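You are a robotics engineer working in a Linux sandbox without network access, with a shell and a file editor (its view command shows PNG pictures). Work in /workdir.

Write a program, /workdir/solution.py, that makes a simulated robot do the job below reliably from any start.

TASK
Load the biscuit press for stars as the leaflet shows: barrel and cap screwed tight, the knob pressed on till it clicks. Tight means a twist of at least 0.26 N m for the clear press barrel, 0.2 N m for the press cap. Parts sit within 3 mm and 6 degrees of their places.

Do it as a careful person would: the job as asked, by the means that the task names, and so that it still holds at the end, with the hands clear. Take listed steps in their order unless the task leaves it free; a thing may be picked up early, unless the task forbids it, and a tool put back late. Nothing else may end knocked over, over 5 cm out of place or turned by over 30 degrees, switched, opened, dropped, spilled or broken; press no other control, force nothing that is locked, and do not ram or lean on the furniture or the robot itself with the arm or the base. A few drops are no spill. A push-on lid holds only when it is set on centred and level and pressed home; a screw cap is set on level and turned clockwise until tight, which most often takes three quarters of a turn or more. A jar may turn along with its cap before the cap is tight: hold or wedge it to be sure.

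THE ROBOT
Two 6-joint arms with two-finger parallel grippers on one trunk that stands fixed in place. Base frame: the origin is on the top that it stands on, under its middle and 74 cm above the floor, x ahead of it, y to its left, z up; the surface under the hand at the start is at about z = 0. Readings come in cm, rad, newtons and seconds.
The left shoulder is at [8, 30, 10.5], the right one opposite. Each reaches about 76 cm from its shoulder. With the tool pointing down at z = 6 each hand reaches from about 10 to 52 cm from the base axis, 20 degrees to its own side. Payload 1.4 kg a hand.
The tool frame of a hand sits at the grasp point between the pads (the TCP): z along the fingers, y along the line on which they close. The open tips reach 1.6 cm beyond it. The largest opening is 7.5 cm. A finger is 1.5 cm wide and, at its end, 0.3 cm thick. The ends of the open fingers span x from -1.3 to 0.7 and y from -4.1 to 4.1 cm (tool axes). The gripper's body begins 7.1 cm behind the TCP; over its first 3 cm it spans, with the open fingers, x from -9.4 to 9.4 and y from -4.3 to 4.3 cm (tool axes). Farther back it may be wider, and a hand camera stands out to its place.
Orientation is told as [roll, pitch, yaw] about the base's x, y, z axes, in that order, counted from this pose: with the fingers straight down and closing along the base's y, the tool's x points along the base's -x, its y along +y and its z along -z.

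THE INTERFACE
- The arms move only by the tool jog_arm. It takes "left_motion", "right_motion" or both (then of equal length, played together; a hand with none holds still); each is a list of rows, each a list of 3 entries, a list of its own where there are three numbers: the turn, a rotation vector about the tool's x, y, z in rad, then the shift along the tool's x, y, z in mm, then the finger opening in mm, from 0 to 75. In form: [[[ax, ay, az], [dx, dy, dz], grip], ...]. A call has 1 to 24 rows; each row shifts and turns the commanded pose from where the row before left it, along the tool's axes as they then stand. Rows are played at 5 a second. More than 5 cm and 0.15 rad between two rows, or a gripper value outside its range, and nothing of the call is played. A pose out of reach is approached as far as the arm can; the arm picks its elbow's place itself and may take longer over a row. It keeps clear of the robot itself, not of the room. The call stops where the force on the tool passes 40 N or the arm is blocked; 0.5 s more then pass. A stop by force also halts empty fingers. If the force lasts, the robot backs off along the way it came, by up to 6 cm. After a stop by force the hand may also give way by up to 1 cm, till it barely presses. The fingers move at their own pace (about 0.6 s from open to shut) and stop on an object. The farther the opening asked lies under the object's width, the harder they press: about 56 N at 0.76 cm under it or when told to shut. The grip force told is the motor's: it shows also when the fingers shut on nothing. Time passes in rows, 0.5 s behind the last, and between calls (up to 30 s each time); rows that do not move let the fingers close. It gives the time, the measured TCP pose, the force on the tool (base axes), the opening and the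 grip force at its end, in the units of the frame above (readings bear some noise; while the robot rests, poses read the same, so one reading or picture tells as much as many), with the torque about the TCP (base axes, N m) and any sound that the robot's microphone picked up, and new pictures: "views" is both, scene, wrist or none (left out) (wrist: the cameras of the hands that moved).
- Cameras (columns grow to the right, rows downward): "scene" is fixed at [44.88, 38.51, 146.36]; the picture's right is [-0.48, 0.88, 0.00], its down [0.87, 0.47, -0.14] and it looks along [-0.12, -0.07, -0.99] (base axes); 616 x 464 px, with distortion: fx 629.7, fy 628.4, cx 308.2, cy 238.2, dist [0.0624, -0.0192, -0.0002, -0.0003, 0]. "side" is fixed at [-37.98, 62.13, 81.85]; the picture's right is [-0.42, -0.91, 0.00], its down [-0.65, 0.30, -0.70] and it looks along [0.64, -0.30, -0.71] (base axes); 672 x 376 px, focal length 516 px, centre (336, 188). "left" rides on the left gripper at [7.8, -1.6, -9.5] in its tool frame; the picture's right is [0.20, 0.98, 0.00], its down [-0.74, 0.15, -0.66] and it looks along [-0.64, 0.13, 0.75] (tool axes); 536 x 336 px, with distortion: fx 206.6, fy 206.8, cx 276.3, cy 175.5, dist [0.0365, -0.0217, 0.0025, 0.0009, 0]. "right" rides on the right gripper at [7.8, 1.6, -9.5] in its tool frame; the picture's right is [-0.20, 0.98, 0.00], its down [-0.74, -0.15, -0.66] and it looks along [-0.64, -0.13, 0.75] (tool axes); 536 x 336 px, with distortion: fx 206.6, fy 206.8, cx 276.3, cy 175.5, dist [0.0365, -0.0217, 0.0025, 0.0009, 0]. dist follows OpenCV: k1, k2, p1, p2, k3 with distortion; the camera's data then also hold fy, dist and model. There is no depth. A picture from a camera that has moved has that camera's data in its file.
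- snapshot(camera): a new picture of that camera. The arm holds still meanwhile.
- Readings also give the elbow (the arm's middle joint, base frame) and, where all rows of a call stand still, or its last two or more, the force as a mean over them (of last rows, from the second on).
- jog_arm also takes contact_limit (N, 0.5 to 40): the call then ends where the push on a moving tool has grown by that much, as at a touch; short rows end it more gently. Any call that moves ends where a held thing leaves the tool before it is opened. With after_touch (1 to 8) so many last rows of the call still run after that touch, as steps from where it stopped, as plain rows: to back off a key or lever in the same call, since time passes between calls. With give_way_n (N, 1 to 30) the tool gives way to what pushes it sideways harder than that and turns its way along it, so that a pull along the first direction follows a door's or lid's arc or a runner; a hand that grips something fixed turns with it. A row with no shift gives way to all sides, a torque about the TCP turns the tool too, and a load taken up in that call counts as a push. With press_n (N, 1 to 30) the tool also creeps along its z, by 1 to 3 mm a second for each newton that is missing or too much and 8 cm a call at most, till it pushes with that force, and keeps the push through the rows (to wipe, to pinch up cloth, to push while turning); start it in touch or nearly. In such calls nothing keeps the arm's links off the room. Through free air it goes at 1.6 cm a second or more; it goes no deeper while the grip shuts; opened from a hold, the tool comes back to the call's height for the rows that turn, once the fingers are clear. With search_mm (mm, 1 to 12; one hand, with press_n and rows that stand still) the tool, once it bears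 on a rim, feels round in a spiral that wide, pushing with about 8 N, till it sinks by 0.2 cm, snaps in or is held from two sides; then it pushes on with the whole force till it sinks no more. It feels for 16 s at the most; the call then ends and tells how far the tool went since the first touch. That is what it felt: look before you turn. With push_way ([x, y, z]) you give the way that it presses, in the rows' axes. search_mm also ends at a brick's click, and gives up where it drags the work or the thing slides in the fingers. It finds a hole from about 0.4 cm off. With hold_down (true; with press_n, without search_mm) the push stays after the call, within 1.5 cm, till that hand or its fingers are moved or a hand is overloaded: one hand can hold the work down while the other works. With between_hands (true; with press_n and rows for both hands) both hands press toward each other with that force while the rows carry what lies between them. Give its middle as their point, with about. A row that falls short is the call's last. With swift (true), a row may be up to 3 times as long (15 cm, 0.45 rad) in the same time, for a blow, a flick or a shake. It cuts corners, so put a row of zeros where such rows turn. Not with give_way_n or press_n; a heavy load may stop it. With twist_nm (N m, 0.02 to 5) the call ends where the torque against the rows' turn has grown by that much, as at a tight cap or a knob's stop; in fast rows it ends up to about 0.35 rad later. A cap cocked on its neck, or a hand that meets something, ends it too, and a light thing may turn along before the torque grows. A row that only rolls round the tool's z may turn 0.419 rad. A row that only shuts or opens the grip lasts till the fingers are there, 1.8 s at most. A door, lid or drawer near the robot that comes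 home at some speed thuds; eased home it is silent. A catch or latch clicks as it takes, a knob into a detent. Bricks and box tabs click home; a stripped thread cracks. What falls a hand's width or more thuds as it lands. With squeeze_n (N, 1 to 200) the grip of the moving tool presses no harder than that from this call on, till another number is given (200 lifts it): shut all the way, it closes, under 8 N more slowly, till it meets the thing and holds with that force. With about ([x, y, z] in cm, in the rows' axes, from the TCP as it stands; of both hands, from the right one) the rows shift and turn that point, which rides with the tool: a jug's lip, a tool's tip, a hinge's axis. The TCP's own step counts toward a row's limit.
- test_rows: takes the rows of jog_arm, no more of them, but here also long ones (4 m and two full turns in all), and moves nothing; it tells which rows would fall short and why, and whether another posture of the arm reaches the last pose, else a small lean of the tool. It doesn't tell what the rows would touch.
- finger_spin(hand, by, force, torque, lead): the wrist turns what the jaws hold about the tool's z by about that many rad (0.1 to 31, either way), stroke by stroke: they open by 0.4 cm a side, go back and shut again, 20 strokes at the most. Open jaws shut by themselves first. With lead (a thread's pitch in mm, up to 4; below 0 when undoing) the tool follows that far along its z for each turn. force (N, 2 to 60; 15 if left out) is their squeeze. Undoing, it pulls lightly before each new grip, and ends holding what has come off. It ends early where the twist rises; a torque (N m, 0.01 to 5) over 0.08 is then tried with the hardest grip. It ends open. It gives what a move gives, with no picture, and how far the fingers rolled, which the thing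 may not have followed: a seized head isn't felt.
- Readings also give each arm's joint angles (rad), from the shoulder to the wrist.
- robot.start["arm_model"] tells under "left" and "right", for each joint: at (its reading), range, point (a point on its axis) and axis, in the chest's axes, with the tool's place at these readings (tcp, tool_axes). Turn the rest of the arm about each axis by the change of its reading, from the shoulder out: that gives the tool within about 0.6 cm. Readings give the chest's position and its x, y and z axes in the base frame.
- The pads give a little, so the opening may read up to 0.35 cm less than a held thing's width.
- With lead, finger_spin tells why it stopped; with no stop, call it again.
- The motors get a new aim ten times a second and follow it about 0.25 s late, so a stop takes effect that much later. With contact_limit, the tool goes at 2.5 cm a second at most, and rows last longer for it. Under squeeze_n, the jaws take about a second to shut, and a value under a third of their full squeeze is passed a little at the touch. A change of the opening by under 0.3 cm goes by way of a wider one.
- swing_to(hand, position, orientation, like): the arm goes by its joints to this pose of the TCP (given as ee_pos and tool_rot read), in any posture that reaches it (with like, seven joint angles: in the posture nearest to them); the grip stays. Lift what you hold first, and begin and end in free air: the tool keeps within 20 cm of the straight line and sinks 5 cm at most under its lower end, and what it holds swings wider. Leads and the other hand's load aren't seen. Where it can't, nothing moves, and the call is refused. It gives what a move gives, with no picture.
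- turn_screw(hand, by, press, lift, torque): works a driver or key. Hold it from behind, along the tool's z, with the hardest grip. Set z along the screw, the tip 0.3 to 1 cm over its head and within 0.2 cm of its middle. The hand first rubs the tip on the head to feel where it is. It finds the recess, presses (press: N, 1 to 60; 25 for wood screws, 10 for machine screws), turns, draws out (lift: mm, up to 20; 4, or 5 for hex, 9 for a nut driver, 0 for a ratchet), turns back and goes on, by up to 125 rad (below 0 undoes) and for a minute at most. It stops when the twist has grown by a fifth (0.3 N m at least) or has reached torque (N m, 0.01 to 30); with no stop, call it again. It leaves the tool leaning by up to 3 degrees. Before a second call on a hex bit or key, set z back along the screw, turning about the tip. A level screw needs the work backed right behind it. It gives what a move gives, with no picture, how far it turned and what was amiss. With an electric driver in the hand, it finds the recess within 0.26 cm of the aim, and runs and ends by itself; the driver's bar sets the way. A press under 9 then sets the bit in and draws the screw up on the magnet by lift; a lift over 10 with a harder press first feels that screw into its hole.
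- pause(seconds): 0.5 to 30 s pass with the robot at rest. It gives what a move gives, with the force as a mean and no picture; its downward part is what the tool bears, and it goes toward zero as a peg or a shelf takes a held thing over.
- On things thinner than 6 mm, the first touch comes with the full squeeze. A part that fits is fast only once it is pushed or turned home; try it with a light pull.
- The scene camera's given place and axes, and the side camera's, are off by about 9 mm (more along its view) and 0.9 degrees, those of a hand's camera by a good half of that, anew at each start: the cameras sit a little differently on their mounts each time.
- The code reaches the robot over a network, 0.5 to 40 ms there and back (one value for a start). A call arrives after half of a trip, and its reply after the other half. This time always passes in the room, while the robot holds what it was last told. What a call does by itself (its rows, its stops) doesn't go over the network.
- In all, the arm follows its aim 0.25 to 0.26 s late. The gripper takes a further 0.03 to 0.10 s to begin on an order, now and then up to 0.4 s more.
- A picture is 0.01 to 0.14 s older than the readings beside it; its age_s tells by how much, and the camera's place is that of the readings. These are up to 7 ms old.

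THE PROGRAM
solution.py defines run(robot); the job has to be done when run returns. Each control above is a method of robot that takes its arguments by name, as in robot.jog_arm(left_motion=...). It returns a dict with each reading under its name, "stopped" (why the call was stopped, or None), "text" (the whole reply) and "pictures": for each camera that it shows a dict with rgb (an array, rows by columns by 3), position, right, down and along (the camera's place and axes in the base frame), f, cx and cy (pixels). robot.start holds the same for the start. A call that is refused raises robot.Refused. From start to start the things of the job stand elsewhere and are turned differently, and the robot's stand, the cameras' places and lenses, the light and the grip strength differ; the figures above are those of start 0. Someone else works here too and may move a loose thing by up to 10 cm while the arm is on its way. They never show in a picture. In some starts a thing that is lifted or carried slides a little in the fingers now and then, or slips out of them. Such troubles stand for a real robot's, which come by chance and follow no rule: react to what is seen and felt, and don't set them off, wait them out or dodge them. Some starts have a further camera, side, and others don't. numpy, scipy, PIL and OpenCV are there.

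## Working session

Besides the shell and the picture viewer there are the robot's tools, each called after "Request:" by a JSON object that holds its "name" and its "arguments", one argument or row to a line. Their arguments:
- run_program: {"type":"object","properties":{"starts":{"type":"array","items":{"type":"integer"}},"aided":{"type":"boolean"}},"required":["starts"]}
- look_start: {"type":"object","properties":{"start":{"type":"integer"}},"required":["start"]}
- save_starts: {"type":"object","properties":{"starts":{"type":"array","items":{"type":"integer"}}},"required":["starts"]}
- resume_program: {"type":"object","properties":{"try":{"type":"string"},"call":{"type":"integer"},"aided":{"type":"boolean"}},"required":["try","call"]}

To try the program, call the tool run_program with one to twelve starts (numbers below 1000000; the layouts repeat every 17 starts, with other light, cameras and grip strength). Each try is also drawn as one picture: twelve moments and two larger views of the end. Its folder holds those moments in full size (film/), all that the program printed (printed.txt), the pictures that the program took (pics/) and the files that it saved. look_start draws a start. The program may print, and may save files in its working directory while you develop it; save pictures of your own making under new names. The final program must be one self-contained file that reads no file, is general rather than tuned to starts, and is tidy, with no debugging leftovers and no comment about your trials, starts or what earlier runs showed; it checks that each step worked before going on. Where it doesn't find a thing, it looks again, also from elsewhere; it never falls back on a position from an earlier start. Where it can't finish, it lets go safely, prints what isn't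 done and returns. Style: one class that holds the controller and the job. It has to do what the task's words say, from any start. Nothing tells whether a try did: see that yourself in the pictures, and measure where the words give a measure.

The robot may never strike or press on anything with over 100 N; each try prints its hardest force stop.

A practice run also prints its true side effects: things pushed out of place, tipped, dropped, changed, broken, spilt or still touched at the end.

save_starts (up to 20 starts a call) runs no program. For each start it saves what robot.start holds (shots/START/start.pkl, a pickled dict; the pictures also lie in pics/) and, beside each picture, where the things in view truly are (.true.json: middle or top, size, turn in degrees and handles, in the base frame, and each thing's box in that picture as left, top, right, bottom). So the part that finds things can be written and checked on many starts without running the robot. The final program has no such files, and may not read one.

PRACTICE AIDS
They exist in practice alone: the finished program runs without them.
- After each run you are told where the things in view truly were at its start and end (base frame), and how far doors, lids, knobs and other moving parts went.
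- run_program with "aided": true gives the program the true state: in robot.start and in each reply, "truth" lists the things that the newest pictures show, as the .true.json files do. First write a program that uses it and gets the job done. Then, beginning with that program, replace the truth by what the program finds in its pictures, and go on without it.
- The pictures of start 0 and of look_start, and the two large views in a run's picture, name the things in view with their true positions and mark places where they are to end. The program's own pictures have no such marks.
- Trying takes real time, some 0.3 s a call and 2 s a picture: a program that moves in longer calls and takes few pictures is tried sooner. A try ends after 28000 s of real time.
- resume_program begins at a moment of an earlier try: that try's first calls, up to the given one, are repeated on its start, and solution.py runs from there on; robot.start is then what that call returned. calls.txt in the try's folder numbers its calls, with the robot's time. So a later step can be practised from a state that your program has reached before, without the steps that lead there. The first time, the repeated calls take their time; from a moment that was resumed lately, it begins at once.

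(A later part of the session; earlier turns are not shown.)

View /workdir/out/m.png

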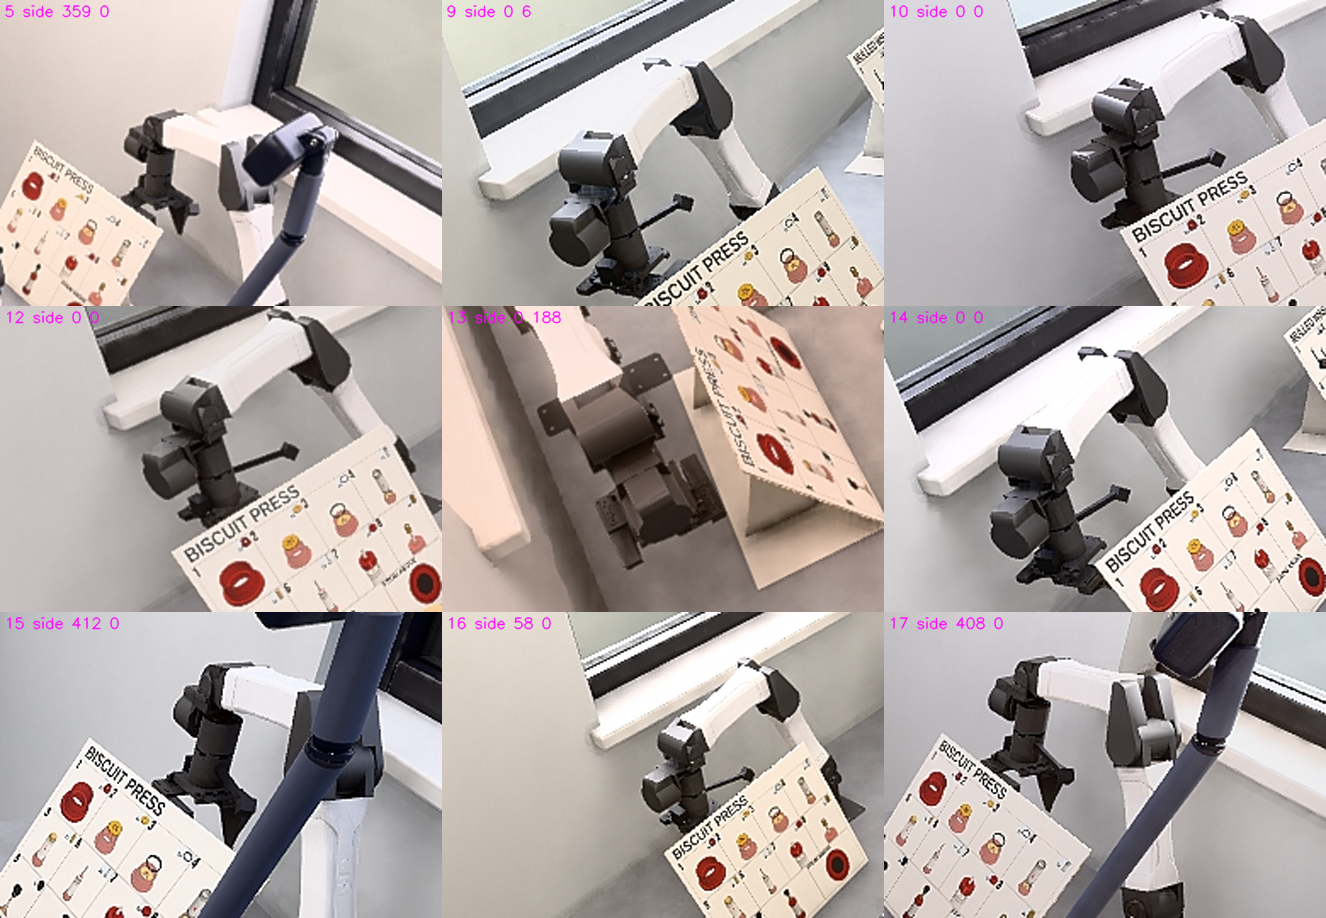

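```bash
cd /workdir; ls; cat build.sh; cat exp8.py; wc -l src/*.py; cat src/a_head.py
```

```text
build.sh
exp1.py
exp2.py
exp3.py
exp4.py
exp5.py
exp6.py
exp7.py
exp8.py
exp9.py
expr.py
out
par.sh
pics
res.sh
runs
shots
solution.py
src
start0
tools
#!/bin/bash
cd /workdir; cat src/[a-z]_*.py tools/shim.py $1 > solution.py; python3 -m pyflakes solution.py 2>/dev/null | head; python3 -c "import ast;ast.parse(open('solution.py').read())"
SEED=False
def experiment(d):
    d.work()
  241 src/a_head.py
  426 src/b_vision.py
  224 src/c_motion.py
  467 src/d_skills.py
  162 src/e_job.py
 1520 total
"""Load the biscuit press for stars with the left arm, guided by its hand camera.

Every part is a body of revolution. Its outline is matched in the hand camera's pictures, and one Kalman
filter estimates from those matches both where the parts are and how the arm's readings differ from its true
pose. Lengths are in cm, angles in rad, poses are 4 x 4 matrices in the base frame.
"""
from types import SimpleNamespace as Record

import cv2
import numpy as np
from scipy.spatial.transform import Rotation

DEG = np.pi / 180
X, Y, Z = np.eye(3)
DOWN = np.diag([-1.0, 1.0, -1.0])           # tool axes with the fingers straight down
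JOINTS = [0, 1, 3, 4, 5, 6]                 # the third of the seven listed joints is fixed
FRICTION = np.array([5, 7.5, 8, 5, 5, 5]) * 1e-3    # how far each joint trails its command
STIFFNESS = np.array([80, 80, 80, 10, 10, 10]) * 100     # N cm for each rad that a joint is held off its aim
LASH = np.array([1.6, 0, 0, 0, 1.4, 0]) * 1e-3      # and how far its link trails the joint

# Half sections (radius, height), outer side going up. A third entry marks a rounded corner.
DISC = [[(0, 0), (2.44, 0), (2.44, 0.38, 1), (0, 0.38)]]
PARTS = {
    'foot': ('red', [[(2.65, 0), (3.69, 0), (3.69, 0.47), (2.99, 0.47), (2.99, 3.2), (2.65, 3.2), (2.65, 1.6),
                      (1.87, 1.6), (1.87, 1.3), (2.65, 1.3)]]),
    'star disc': ('yellow', DISC),
    'ring': ('black', [[(2.14, 0, 1), (2.49, 0, 1), (2.49, 0.32, 1), (2.14, 0.32, 1)]]),
    'barrel': ('clear', [[(2.26, 0), (2.45, 0), (2.45, 0.7), (2.45, 9.6), (2.56, 9.6), (2.56, 11), (2.26, 11), (2.26, 9.6),
                          (2.26, 0.7)]]),
    'dough': ('yellow', [[(0, 0), (1.82, 0, 1), (2.05, 0.3, 1), (2.05, 8.7, 1), (1.82, 9, 1), (0, 9)]]),
    'plunger': ('white', [[(0, 0), (2.13, 0), (2.13, 1.1), (0.49, 1.1, 1), (0.49, 9.78, 1), (0.4, 9.87), (0, 9.87)]]),
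    'cap': ('red', [[(0.58, 0), (2.99, 0), (2.99, 1.7), (1.2, 1.7), (1.2, 2.75), (0.58, 2.75)]]),
    'sleeve': ('yellow', [[(0.6, 0), (1, 0), (1, 2.17), (0.6, 2.17)]]),
    'knob': ('black', [[(0, 0), (1.26, 0), (1.26, 1.98, 1), (1.97, 1.98, 1), (1.97, 2.82, 1), (1.8, 3.07, 1),
                        (1.1, 3.3, 1), (0, 3.4)]]),
    'ribbon disc': ('green', DISC),
    'clover disc': ('blue', DISC),
}

# One finger, with y counted from its inner face: the edges that the camera sees, and its bulk.
FINGER_EDGES = [((0.68, 2.2, -4.76), (0.68, 0.76, -1.33), 16), ((0.67, 0.71, -1.13), (0.66, 0.28, 1.33), 10),
                ((0.65, 0.25, 1.49), (0.53, 0.04, 1.57), 3), ((-1.44, 0.02, 0.47), (-3.8, 0.16, -2.13), 12)]
FINGER_BULK = [(0.7, 0, 1.6), (0.7, 0.3, 1.6), (-0.9, 0, 1.4), (0.7, 2.4, -5.2), (0.7, 2.6, -7.4), (0.7, 0, -7.4),
               (-4.8, 0, -3), (-6, 2.4, -5.2)]

# The filter's state: errors of the arm and of the camera's mount, then six numbers for each part.
OFFSET, PLAY, SAG, STAND, WRIST, MOUNT = (slice(a, b) for a, b in
                                          ((0, 6), (6, 12), (12, 18), (18, 24), (24, 30), (30, 36)))
ARM_SPREAD = np.r_[np.array([0.8, 1, 1, 3, 2, 2]) * DEG, [0.1 * DEG] * 6, 0, [0.4 * DEG] * 3, 0, 0,
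                   2, 2, 1, 0.5 * DEG, 1 * DEG, 0, [0.2] * 3, [0.5 * DEG] * 3, [0.55] * 3, [0.5 * DEG] * 3]
SEEN, SURE = 0.25, 0.42                     # the evidence that bears out an expected part, and a new find
FAR = 60                                    # the farthest that a part is looked for from
CELL = 12                                   # places of the table's grid, each way, that share one outline
TABLE = np.stack(np.meshgrid(np.arange(20 * CELL) * 0.4 - 18, np.arange(12 * CELL) * 0.4 - 12, 0, indexing='ij'), -1)[:, :, 0]
REST = 1.8                                  # the height of the rest that the discs lie on

# Spheres (x, y, z, radius) that cover a finger, and the rest of the hand with its camera.
FINGER_SPHERES = np.array([(x, size, z, size) for z, far, size in
                           ((1.4, -0.9, 0.18), (0.5, -1.5, 0.24), (-0.8, -2.6, 0.35), (-2.3, -4, 0.6), (-4, -5.5, 1),
                            (-5.8, -7, 1.3)) for x in np.linspace(0.7 - size, far + size, 3)])
HAND_SPHERES = np.array([(x, y, -8.6, 1.6) for x in (-0.6, -3.1, -5.6, -8) for y in (-4.6, -2.3, 0, 2.3, 4.6)] +
                        [(-4.4, 0, -12, 3.6), (-4.4, 0, -16.5, 4), (8.2, -0.8, -10, 3), (5, -0.8, -12.5, 1.3),
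                         (2, -0.8, -14, 1.3)])

# How each part is gripped: the height of the pads on it, its width there, the squeeze and the tool's best tilts.
PAD = np.array([-0.2, 0, 0.6])
TIPS = np.array([[-0.9, 0, 1.6], [0.7, 0, 1.6]])
GRIPS = {'foot': (2.4, 5.95, 30, (10, 20, 30)), 'star disc': (0.85, 4.85, 25, (0, 8, 16)),
         'ring': (0.85, 4.9, 25, (0, 8, 16)), 'barrel': (9.9, 5.1, 60, (16, 20, 24)),
         'dough': (8.3, 3.68, 15, (22, 26, 30, 34, 38)), 'plunger': (8.8, 0.95, 30, (22, 26, 30)),
         'cap': (1.5, 5.95, 60, (18, 21, 24, 27)), 'sleeve': (1.7, 1.95, 30, (21, 24, 27, 30)),
         'knob': (2.6, 3.9, 60, (22, 26, 30))}
# Where each part belongs: the height of its lower end over the foot's.
SEATS = {'star disc': 1.6, 'ring': 2.0, 'barrel': 2.4, 'dough': 2.0, 'plunger': 11.0, 'cap': 12.2, 'sleeve': 15.0,
         'knob': 19.3}
TURNS, PITCH = 3, 0.2                       # of both threads
TIGHT = 0.55                                # N m: what either thread needs, and as much again for friction
# Where the left hand holds the press for the right one, and the right arm's way up between wall and leaflet.
MEETING = (30, 17.3, 21.5, -19 * DEG, -19 * DEG, 0)
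RISING = [(-0.115, 0.45, 1.28, 1.43, 1.57, 0), (-0.14, -0.25, 1.35, 1.35, 1.57, 0), (0, -0.2, 1.55, 0.2, 1.55, -0.45)]
HEADINGS = np.arange(-180, 180, 10) * DEG
# Where the hand looks from: distance and bearing from the arm's base, outward tilt and roll.
SURVEY = [(44, -10, 14, -30), (36, -30, 7, -60), (44, -20, 14, 30), (44, -8, 14, 45), (36, 0, 7, 90), (28, 10, 7, 90),
          (30, 5, 7, 0), (16, 30, 7, 0), (16, 5, 7, 40), (24, -20, 7, -20), (16, -25, 7, -30), (22, -45, 7, 10),
          (16, -50, 7, 60), (16, -70, 7, 30), (16, -72, 7, 90)]
STANDING = np.array([1, 1, 0.02, 0, 0, 0])  # the ways in which a standing part can be off
SLIDING = np.array([0.35, 0.02, 0.35, DEG, 7 * DEG, DEG])       # and one that slides between the pads


class Failed(Exception):
    """A step did not work."""


class Missing(Failed):
    """A part was looked for everywhere."""


def norm(v):
    return np.linalg.norm(v, axis=-1)


def unit(v):
    return v / (norm(v)[..., None] + 1e-12)


def turn(vector):
    """Rotation matrices of rotation vectors."""
    vector = np.asarray(vector, float)
    k = np.cross(np.eye(3), vector[..., None, :])
    angle = norm(vector)[..., None, None] / np.pi
    return np.eye(3) + np.sinc(angle) * k + np.sinc(angle / 2) ** 2 / 2 * k @ k


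def pose(position=(0, 0, 0), axes=np.eye(3)):
    out = np.zeros(np.broadcast_shapes(np.shape(position)[:-1], np.shape(axes)[:-2]) + (4, 4))
    out[..., :3, :3], out[..., :3, 3], out[..., 3, 3] = axes, position, 1
    return out


def nudge(six):
    """The pose of a shift and a rotation vector."""
    return pose(six[..., :3], turn(six[..., 3:]))


def change(a, b):
    """The shift and rotation vector from pose a to pose b, in their common frame."""
    r = b[..., :3, :3] @ np.swapaxes(a[..., :3, :3], -1, -2)
    spin = Rotation.from_matrix(r.reshape(-1, 3, 3)).as_rotvec().reshape(r.shape[:-1])
    return np.concatenate([b[..., :3, 3] - a[..., :3, 3], spin], -1)


def apply(frame, points):
    """Points (n x 3) of a frame, or of each of a stack of frames, in the frame's parent."""
    return points @ np.swapaxes(frame[..., :3, :3], -1, -2) + frame[..., None, :3, 3]


def revolve(radius, height, angle):
    return np.stack(np.broadcast_arrays(radius * np.cos(angle), radius * np.sin(angle), height), -1)


def sample(image, pixels):
    """Values of an image at rows of sub-pixel places."""
    flat = pixels.reshape(-1, pixels.shape[-2], 2).astype(np.float32)
    blocks = [cv2.remap(image, flat[i:i + 30000], None, cv2.INTER_LINEAR, borderMode=cv2.BORDER_REPLICATE)
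              for i in range(0, len(flat), 30000)]
    return np.concatenate(blocks).reshape(*pixels.shape[:-1], -1)


inverse = np.linalg.inv


class BiscuitPress:
    """The controller of the left arm and the job that it does."""

    def __init__(self, robot, side='left'):
        self.robot, self.side = robot, side
        start = robot.start
        model, chest = start['arm_model'][side], np.array(start['chest position'])
        self.home = np.array(model['at'])[JOINTS]
        self.limits = np.array(model['range'])[JOINTS]
        self.pivots = np.array(model['point'])[JOINTS] + chest
        self.axes = unit(np.array(model['axis'])[JOINTS])
        self.home_tool = pose(model['tcp'] + chest, Rotation.from_matrix(np.transpose(model['tool_axes'])).as_matrix())
        self.base = self.pivots[0] * [1, 1, 0]

        self.parts = {name: self.make_part(name, slot) for slot, name in enumerate(PARTS)}
        spread = np.r_[ARM_SPREAD, np.zeros(6 * len(PARTS))]
        self.state, self.covariance = np.zeros(len(spread)), np.diag(spread ** 2)
        self.joints = np.array(start[side + '_joint angles'])[JOINTS]
        self.lash = np.zeros(6)
        self.read(start)
        self.aim, self.bias, self.opening, self.push = self.joints, np.zeros(6), 7.5, 0
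        # At the start the fingertips are where they are read, give or take little.
        tools = self.tool(self.joints, 1e-5 * np.eye(len(spread) + 1, len(spread), -1))
        rates = (tools[1:, :3, 3] - tools[0, :3, 3]) / 1e-5
        self.covariance = self.fuse(rates @ rates.T / 0.2 ** 2, self.state, self.state)[1]

        lens = start['pictures'][side]
        self.focal, self.centre = np.array([lens['f'], lens.get('fy', lens['f'])]), np.array([lens['cx'], lens['cy']])
        self.distortion = lens.get('dist', [0] * 5)
        axes = Rotation.from_matrix(np.transpose([lens['right'], lens['down'], lens['along']])).as_matrix()
        self.mount = inverse(self.reading(self.joints)) @ pose(lens['position'], axes)
        self.view = self.held = self.busy = None
        self.leaflet = self.rest = None
        self.surveying, self.retreat, self.clicked = True, [], False
        self.other = type(self)(robot, 'right') if side == 'left' else None

    # ------------------------------------------------------------------ the arm's geometry

    def links(self, joints):
        """How far each link has moved from its place in the arm model."""
        spin = turn(self.axes * (joints - self.home)[..., None])
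        steps = pose(self.pivots - (spin @ self.pivots[..., None])[..., 0], spin)
        for j in range(1, 6):
            steps[..., j, :, :] = steps[..., j - 1, :, :] @ steps[..., j, :, :]
        return steps

    def reading(self, joints):
        """The tool's pose as the robot reads it at these joint angles."""
        return self.links(joints)[..., 5, :, :] @ self.home_tool

    def skeleton(self, joints):
        """A point on each joint's axis, and the axes."""
        links = self.links(joints)
        return apply(links, self.pivots[:, None])[..., 0, :], (links[..., :3, :3] @ self.axes[..., None])[..., 0]

    def tool(self, joints=None, state=None):
        """The tool's true pose at these joint readings."""
        joints = self.joints if joints is None else joints
        state = self.state if state is None else state
        points, axes = self.skeleton(joints)
        weight = apply(self.reading(joints), np.array([[-4.4, 0, -12]]))
        load = (np.cross(weight - points, -Z) * axes).sum(-1) / 20 - [0, 1.3, 1, 0, 0, 0]
        bent = joints + state[..., OFFSET] + state[..., PLAY] + state[..., SAG] * load
        stand = pose(self.base) @ nudge(state[..., STAND]) @ pose(-self.base)
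        return stand @ self.reading(bent) @ nudge(state[..., WRIST])

    def camera(self, joints, state=None):
        state = self.state if state is None else state
        return self.tool(joints, state) @ self.mount @ nudge(state[..., MOUNT])

    def solve(self, goal, guess=None):
        """Joint readings that put the tool truly at the goals, and how far they stay from the joints' ends."""
        if guess is None:
            wrist = apply(goal, np.array([[-4.4, 0, -16.0]]))[..., 0, :] - self.base
            guess = np.zeros(goal.shape[:-2] + (6,)) + [0, 0.1, 1.5, 1.2, np.pi / 2, 0]
            guess[..., 0] = -np.arctan2(wrist[..., 1], wrist[..., 0])
            guess[..., 5] = (change(self.reading(guess), goal)[..., 3:] * self.axes[5]).sum(-1)
        joints, scale = np.zeros(goal.shape[:-2] + (6,)) + guess, np.array([0.05, 0.05, 0.05, 1, 1, 1])
        for _ in range(20):
            tool, (points, axes) = self.tool(joints), self.skeleton(joints)
            miss = change(tool, goal) * scale
            if np.abs(miss).max() < 1e-4:
                break
            rates = np.concatenate([np.cross(axes, tool[..., None, :3, 3] - points), axes], -1) * scale
            step = np.linalg.solve(rates @ np.swapaxes(rates, -1, -2) + 1e-4 * np.eye(6), rates @ miss[..., None])[..., 0]
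            joints = joints + step / np.maximum(1, np.abs(step).max(-1, keepdims=True) / 0.5)
        joints = (joints + np.pi) % (2 * np.pi) - np.pi
        room = np.minimum(joints - self.limits[:, 0], self.limits[:, 1] - joints).min(-1)
        return joints, np.where(np.abs(miss).max(-1) < 2e-3, room, -1.0)
```

```bash
cd /workdir; cat src/c_motion.py
```

```text
    # ------------------------------------------------------------------ moving

    def read(self, reply):
        joints = np.array(reply[self.side + '_joint angles'])[JOINTS]
        self.drift(joints - self.joints)
        self.joints, self.reply = joints, reply
        self.width = min(reply[self.side + '_grip_width'], 7.5)

    def strain(self, joints):
        """How far the joints' aim has to lie beyond them for the pads to push straight down."""
        pivots, axes = self.skeleton(joints)
        return np.cross(axes, apply(self.tool(joints), PAD[None]) - pivots) @ -Z * self.push / STIFFNESS

    def rows(self, path, pace):
        """The rows that lead through some joint angles with the joints' friction allowed for, and their last aim."""
        path = np.vstack([self.joints, np.reshape(path, (-1, 6))])
        lag, aims = np.clip(self.aim - self.bias - self.joints, -FRICTION, FRICTION), [self.aim]
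        for before, joints in zip(path, path[1:]):
            lag = np.clip(lag + 8 * (joints - before), -FRICTION, FRICTION)
            aim = joints + lag + self.bias + self.strain(joints)
            aims.append(np.clip(aim, self.limits[:, 0] + 0.004, self.limits[:, 1] - 0.004))
        dense = np.linspace(aims[:-1], aims[1:], 20, endpoint=False, axis=1).reshape(-1, 6)
        dense = np.vstack([dense, aims[-1]])
        poses = self.reading(dense)
        steps = change(poses[:-1], poses[1:])
        progress = np.r_[0, np.cumsum(np.maximum(norm(steps[:, :3]) / pace, norm(steps[:, 3:]) / 0.135) + 1e-9)]
        marks = np.linspace(0, progress[-1], int(progress[-1]) + 2)
        poses = self.reading(np.stack([np.interp(marks, progress, column) for column in dense.T], 1))
        steps = change(np.eye(4), inverse(poses[:-1]) @ poses[1:])
        return [[step[3:].tolist(), (step[:3] * 10).tolist(), 10 * self.opening] for step in steps], aims[-1]

    def play(self, path=(), pace=3.5, look=False, **options):
        """Move through some joint angles, or only the fingers. Returns why the arm did not get there, if it didn't."""
        still = [[[0, 0, 0], [0, 0, 0], 10 * self.opening]]
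        rows, aim = self.rows(path, pace) if len(path) else (still, self.aim)
        rows += still * look
        for first in range(0, len(rows), 24):
            views = {'views': 'wrist'} if look and first + 24 >= len(rows) else {}
            self.read(self.robot.jog_arm(**{self.side + '_motion': rows[first:first + 24]}, **views, **options))
            heard = str(self.reply.get('heard'))
            self.clicked |= self.busy is self.parts['knob'] and ('snap' in heard or 'click' in heard)
            trouble = self.reply['stopped'] or ('out of reach' if 'out of reach' in self.reply['text'] else None)
            if trouble:
                break
        self.aim = aim
        if trouble:
            self.aim, self.bias = self.joints, np.zeros(6)
        if self.held and self.width < self.held.width - 0.5:
            part, self.held = self.held, None
            self.assume(part, pose(self.middle(part) * [1, 1, 0]), 0.1 * STANDING)
            raise Failed(f'the {part.name} slipped out of the fingers')
        if look:
            self.look(None if trouble else self.reply)
        return trouble

    def look(self, reply=None):
        """Take in a picture of the hand camera."""
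        reply = reply or self.robot.snapshot(camera=self.side)
        view = self.develop(reply['pictures'][self.side])
        if self.held:
            self.doubt(self.held, [0.02, 0.005, 0.02, 0.1 * DEG, 0.3 * DEG, 0.1 * DEG])
        bearing = max(norm(np.array(self.reply[self.side + '_ft_force'])) - 4, 0)     # a push bends the arm
        self.covariance[PLAY, PLAY] += np.eye(6) * (0.1 * DEG * bearing) ** 2
        self.track(view, [part.name for part in self.known()] + ['fingers'] * self.surveying)
        self.view = view

    def fingers(self, opening, **options):
        self.opening = float(np.clip(opening, 0, 7.5))
        return self.play(**options)

    def reach(self, goal, about=None):
        """Joint angles for poses of the tool, tilted outward about a point as far as the joints' ends demand."""
        about = goal[..., :3, 3] if about is None else about
        across = unit(np.cross(goal[..., :3, 3] - self.base, Z))
        tilts = np.r_[0:8:1, 8:20:2, 20:50:4].reshape(-1, *[1] * across.ndim) * DEG
        joints, room = self.solve(pose(about, turn(across * tilts)) @ pose(-about) @ goal)
        first = (room > 0.015).argmax(0)
        return np.take_along_axis(joints, first[None, ..., None], 0)[0], room.max(0) > 0.015

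    def glide(self, goal, pace=1.0, **options):
        """Move the tool straight to a pose."""
        start = self.tool()
        way = change(start, goal)
        steps = way * np.linspace(0, 1, 2 + int(max(norm(way[:3]) / 0.8, norm(way[3:]) / 0.1)))[1:, None]
        path, possible = self.reach(pose(start[:3, 3] + steps[:, :3], turn(steps[:, 3:]) @ start[:3, :3]))
        if not possible.all():
            raise Failed('a place is out of reach')
        return self.play(path, pace, **options)

    def trim(self, point, place):
        """The turns of the base, the shoulder and the wrist's pitch that take a point of the tool to a place."""
        at, (pivots, axes), turns = apply(self.tool(), point[None])[0], self.skeleton(self.joints), np.zeros(6)
        turns[[0, 1, 3]] = np.linalg.solve(np.cross(axes, at - pivots)[[0, 1, 3]].T, place - at)
        return turns

    def shift(self, turns, **options):
        """Turn the joints a little, making up for what a load keeps them short of their aim."""
        excess = self.aim - self.bias - self.joints
        self.bias = self.bias + excess - np.clip(excess, -FRICTION, FRICTION)
        return self.play([self.joints + turns], **options)

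    def settle(self, point, place, fine=0.0017, height=True):
        """Creep till a point of the tool is at a place, or would get there by the shoulder alone.

        Every joint that moves adds its own stick and slip, so only those move that have to."""
        for count in range(7):
            turns = self.trim(point, place)
            turns *= np.abs(turns) > [fine, 3 * fine if height else np.inf, 0, fine, 0, 0]
            if not turns.any() or norm(apply(self.tool(), point[None])[0] - place) < 45 * fine:
                break
            self.shift(0.85 * turns)
        return count == 0

    # ------------------------------------------------------------------ keeping clear

    def spheres(self, joints, opening, load=None):
        """Spheres that cover the fingers, the hand, a load (points in the tool's frame) and the arm."""
        finger = FINGER_SPHERES + [0, opening / 2, 0, 0]
        load = np.zeros((0, 3)) if load is None else load
        hand = np.vstack([finger, finger * [1, -1, 1, 1], np.c_[load, np.full(len(load), 0.05)], HAND_SPHERES])
        points, axes = self.skeleton(joints)
        arm = [points[..., j, :] + share * (points[..., j + 1, :] - points[..., j, :])
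               for j, shares in ((1, (0.4, 0.6, 0.8)), (2, (0, 0.2, 0.4, 0.6, 0.8)), (3, (0, 1))) for share in shares]
        arm = np.stack(arm + [points[..., 4, :] + 3.5 * axes[..., 4, :]], -2)
        return np.concatenate([apply(self.tool(joints), hand[:, :3]), arm], -2), np.r_[hand[:, 3], [3.8] * arm.shape[-2]]

    @staticmethod
    def to_drum(points, radius, low, high):
        """Distance from points to an upright cylinder on the z axis."""
        out = np.maximum(np.hypot(points[..., 0], points[..., 1]) - radius, 0)
        return np.hypot(out, np.maximum(np.maximum(low - points[..., 2], points[..., 2] - high), 0))

    def to_part(self, part, points, placed=None):
        points = apply(inverse(self.where(part) if placed is None else placed), points)
        return np.min([self.to_drum(points, *drum) for drum in part.drums], 0)

    def to_room(self, points):
        """Distance from points to the trunk, the space behind it, the leaflet and the disc rest."""
        def to_box(frame, low, high):
            local = apply(inverse(frame), points)
            return norm(np.maximum(np.maximum(low - local, local - high), 0))

        gaps = [self.to_drum(points, 6, 0, 9), self.to_drum(points, 3, 0, 150),
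                to_box(np.eye(4), np.array([-99, -99, 0]), np.array([-14, 12, 15]))]
        if self.leaflet is not None:
            gaps.append(to_box(self.leaflet, np.array([-22, -30, -1]), np.array([22, 0.6, 33])))
        if self.rest is not None:
            gaps += [to_box(self.rest, np.array([-14.5, -3, 0]), np.array([14.5, 3, 0.7])),
                     to_box(self.rest, np.array([-14.5, -1.2, 0]), np.array([14.5, 1.2, REST]))]
        return np.min(gaps, 0)

    def clearance(self, joints, opening=None, load=None, skip=(), straddled=None):
        """The least gap between the arm with its load and everything else, at each set of joint angles."""
        centres, radii = self.spheres(joints, self.opening if opening is None else opening, load)
        fingers, loaded = 2 * len(FINGER_SPHERES), 2 * len(FINGER_SPHERES) + (0 if load is None else len(load))
        hand = slice(0, loaded + len(HAND_SPHERES))
        floor = np.where(np.arange(len(radii)) < loaded, -3 if straddled else 0, 0.8)
        gaps = np.minimum(self.to_room(centres), centres[..., 2] - floor)
        shoulder, elbow = np.moveaxis(self.skeleton(joints)[0][..., None, 1:3, :], -2, 0)
        upper, own = unit(elbow - shoulder), centres[..., hand, :] - shoulder
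        along = np.clip((own * upper).sum(-1), 0, 26)[..., None]
        gaps[..., hand] = np.min([gaps[..., hand], norm(own - along * upper) - 4,
                                  self.to_drum(centres[..., hand, :] - self.base, 5, 0, 14)], 0)
        for part in self.known():
            if self.root(part) is not self.held and part.name not in skip:
                first = fingers if straddled and self.root(part) is self.root(straddled) else 0
                gaps[..., first:] = np.minimum(gaps[..., first:], self.to_part(part, centres[..., first:, :]))
        return np.minimum((gaps - radii).min(-1), 4)

    def members(self, part):
        return [other for other in self.known() if self.root(other) is part or other is part]

    def hull(self, part):
        """Points that cover a part and all that is mounted on it."""
        return np.vstack([apply(self.where(member), revolve(radius, z, np.arange(8) * np.pi / 4))
                          for member in self.members(part) for radius, low, high in member.drums
                          for z in np.linspace(low, high, 1 + int((high - low + 1.5) / 2))])

    def load(self):
        return apply(inverse(self.tool()), self.hull(self.held)) if self.held else None

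    def grasped(self):
        """The held part's pose in the tool's frame."""
        return inverse(self.tool()) @ self.where(self.held)

    def column(self, joints):
        """Joint angles that raise the tool straight from a pose, and the heights that they reach."""
        start = self.tool(joints)
        rises = np.arange(0, max(2, 33 - start[2, 3]), 1.5)
        path, possible = self.reach(pose(rises[:, None] * Z) @ start)
        path[0], possible[0] = joints, True
        count = np.cumprod(possible).sum()
        return path[:count], start[2, 3] + rises[:count]

    def route(self, goal, straddled=None):
        """A clear path to some joint angles: up, across and down, no higher than need be."""
        load = self.load()
        (up, up_heights), (down, down_heights) = self.column(self.joints), self.column(goal)
        gaps = [self.clearance(path, load=load, straddled=straddled) for path in (up, down)]
        gaps = [np.minimum.accumulate(np.where(gap > min(gap[0] - 0.15, 1.2), 4, gap)) for gap in gaps]
        best, widest = None, 0.3
        for height in np.arange(3, 34, 3):
            i, j = (max(np.searchsorted(heights, height) - 1, 0) for heights in (up_heights, down_heights))
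            bends = [[]] + [[np.r_[share * up[i, 0] + (1 - share) * down[j, 0], 0.2, 1.2, 0.8, np.pi / 2,
                                   (up[i, 5] + down[j, 5]) / 2]] for share in (0.5, 0.9, 0.1) if height > 30]
            for bend in bends:
                ends = np.array([up[i], *bend, down[j]])
                across = np.linspace(ends[:-1], ends[1:], 4 + int(np.abs(np.diff(ends, axis=0)).max() / 0.05), axis=1).reshape(-1, 6)
                gap = min(self.clearance(across, load=load).min(), gaps[0][i], gaps[1][j])
                if gap > widest:
                    best, widest = np.vstack([up[1:i + 1], across[1:], down[:j][::-1]]), gap
                if gap > 1.8:
                    return best
        if best is None:
            raise Failed('no clear way for the arm')
        return best

    def travel(self, goal, look=True, straddled=None):
        """Go to some joint angles by a clear path."""
        self.bias = np.clip(self.bias, -0.01, 0.01)
        trouble = self.play(self.route(goal, straddled), 3 if self.held else 4.5, look)
        if trouble and np.abs(self.joints - goal).max() > 0.08:
            raise Failed(f'the arm was held up ({trouble})')
```

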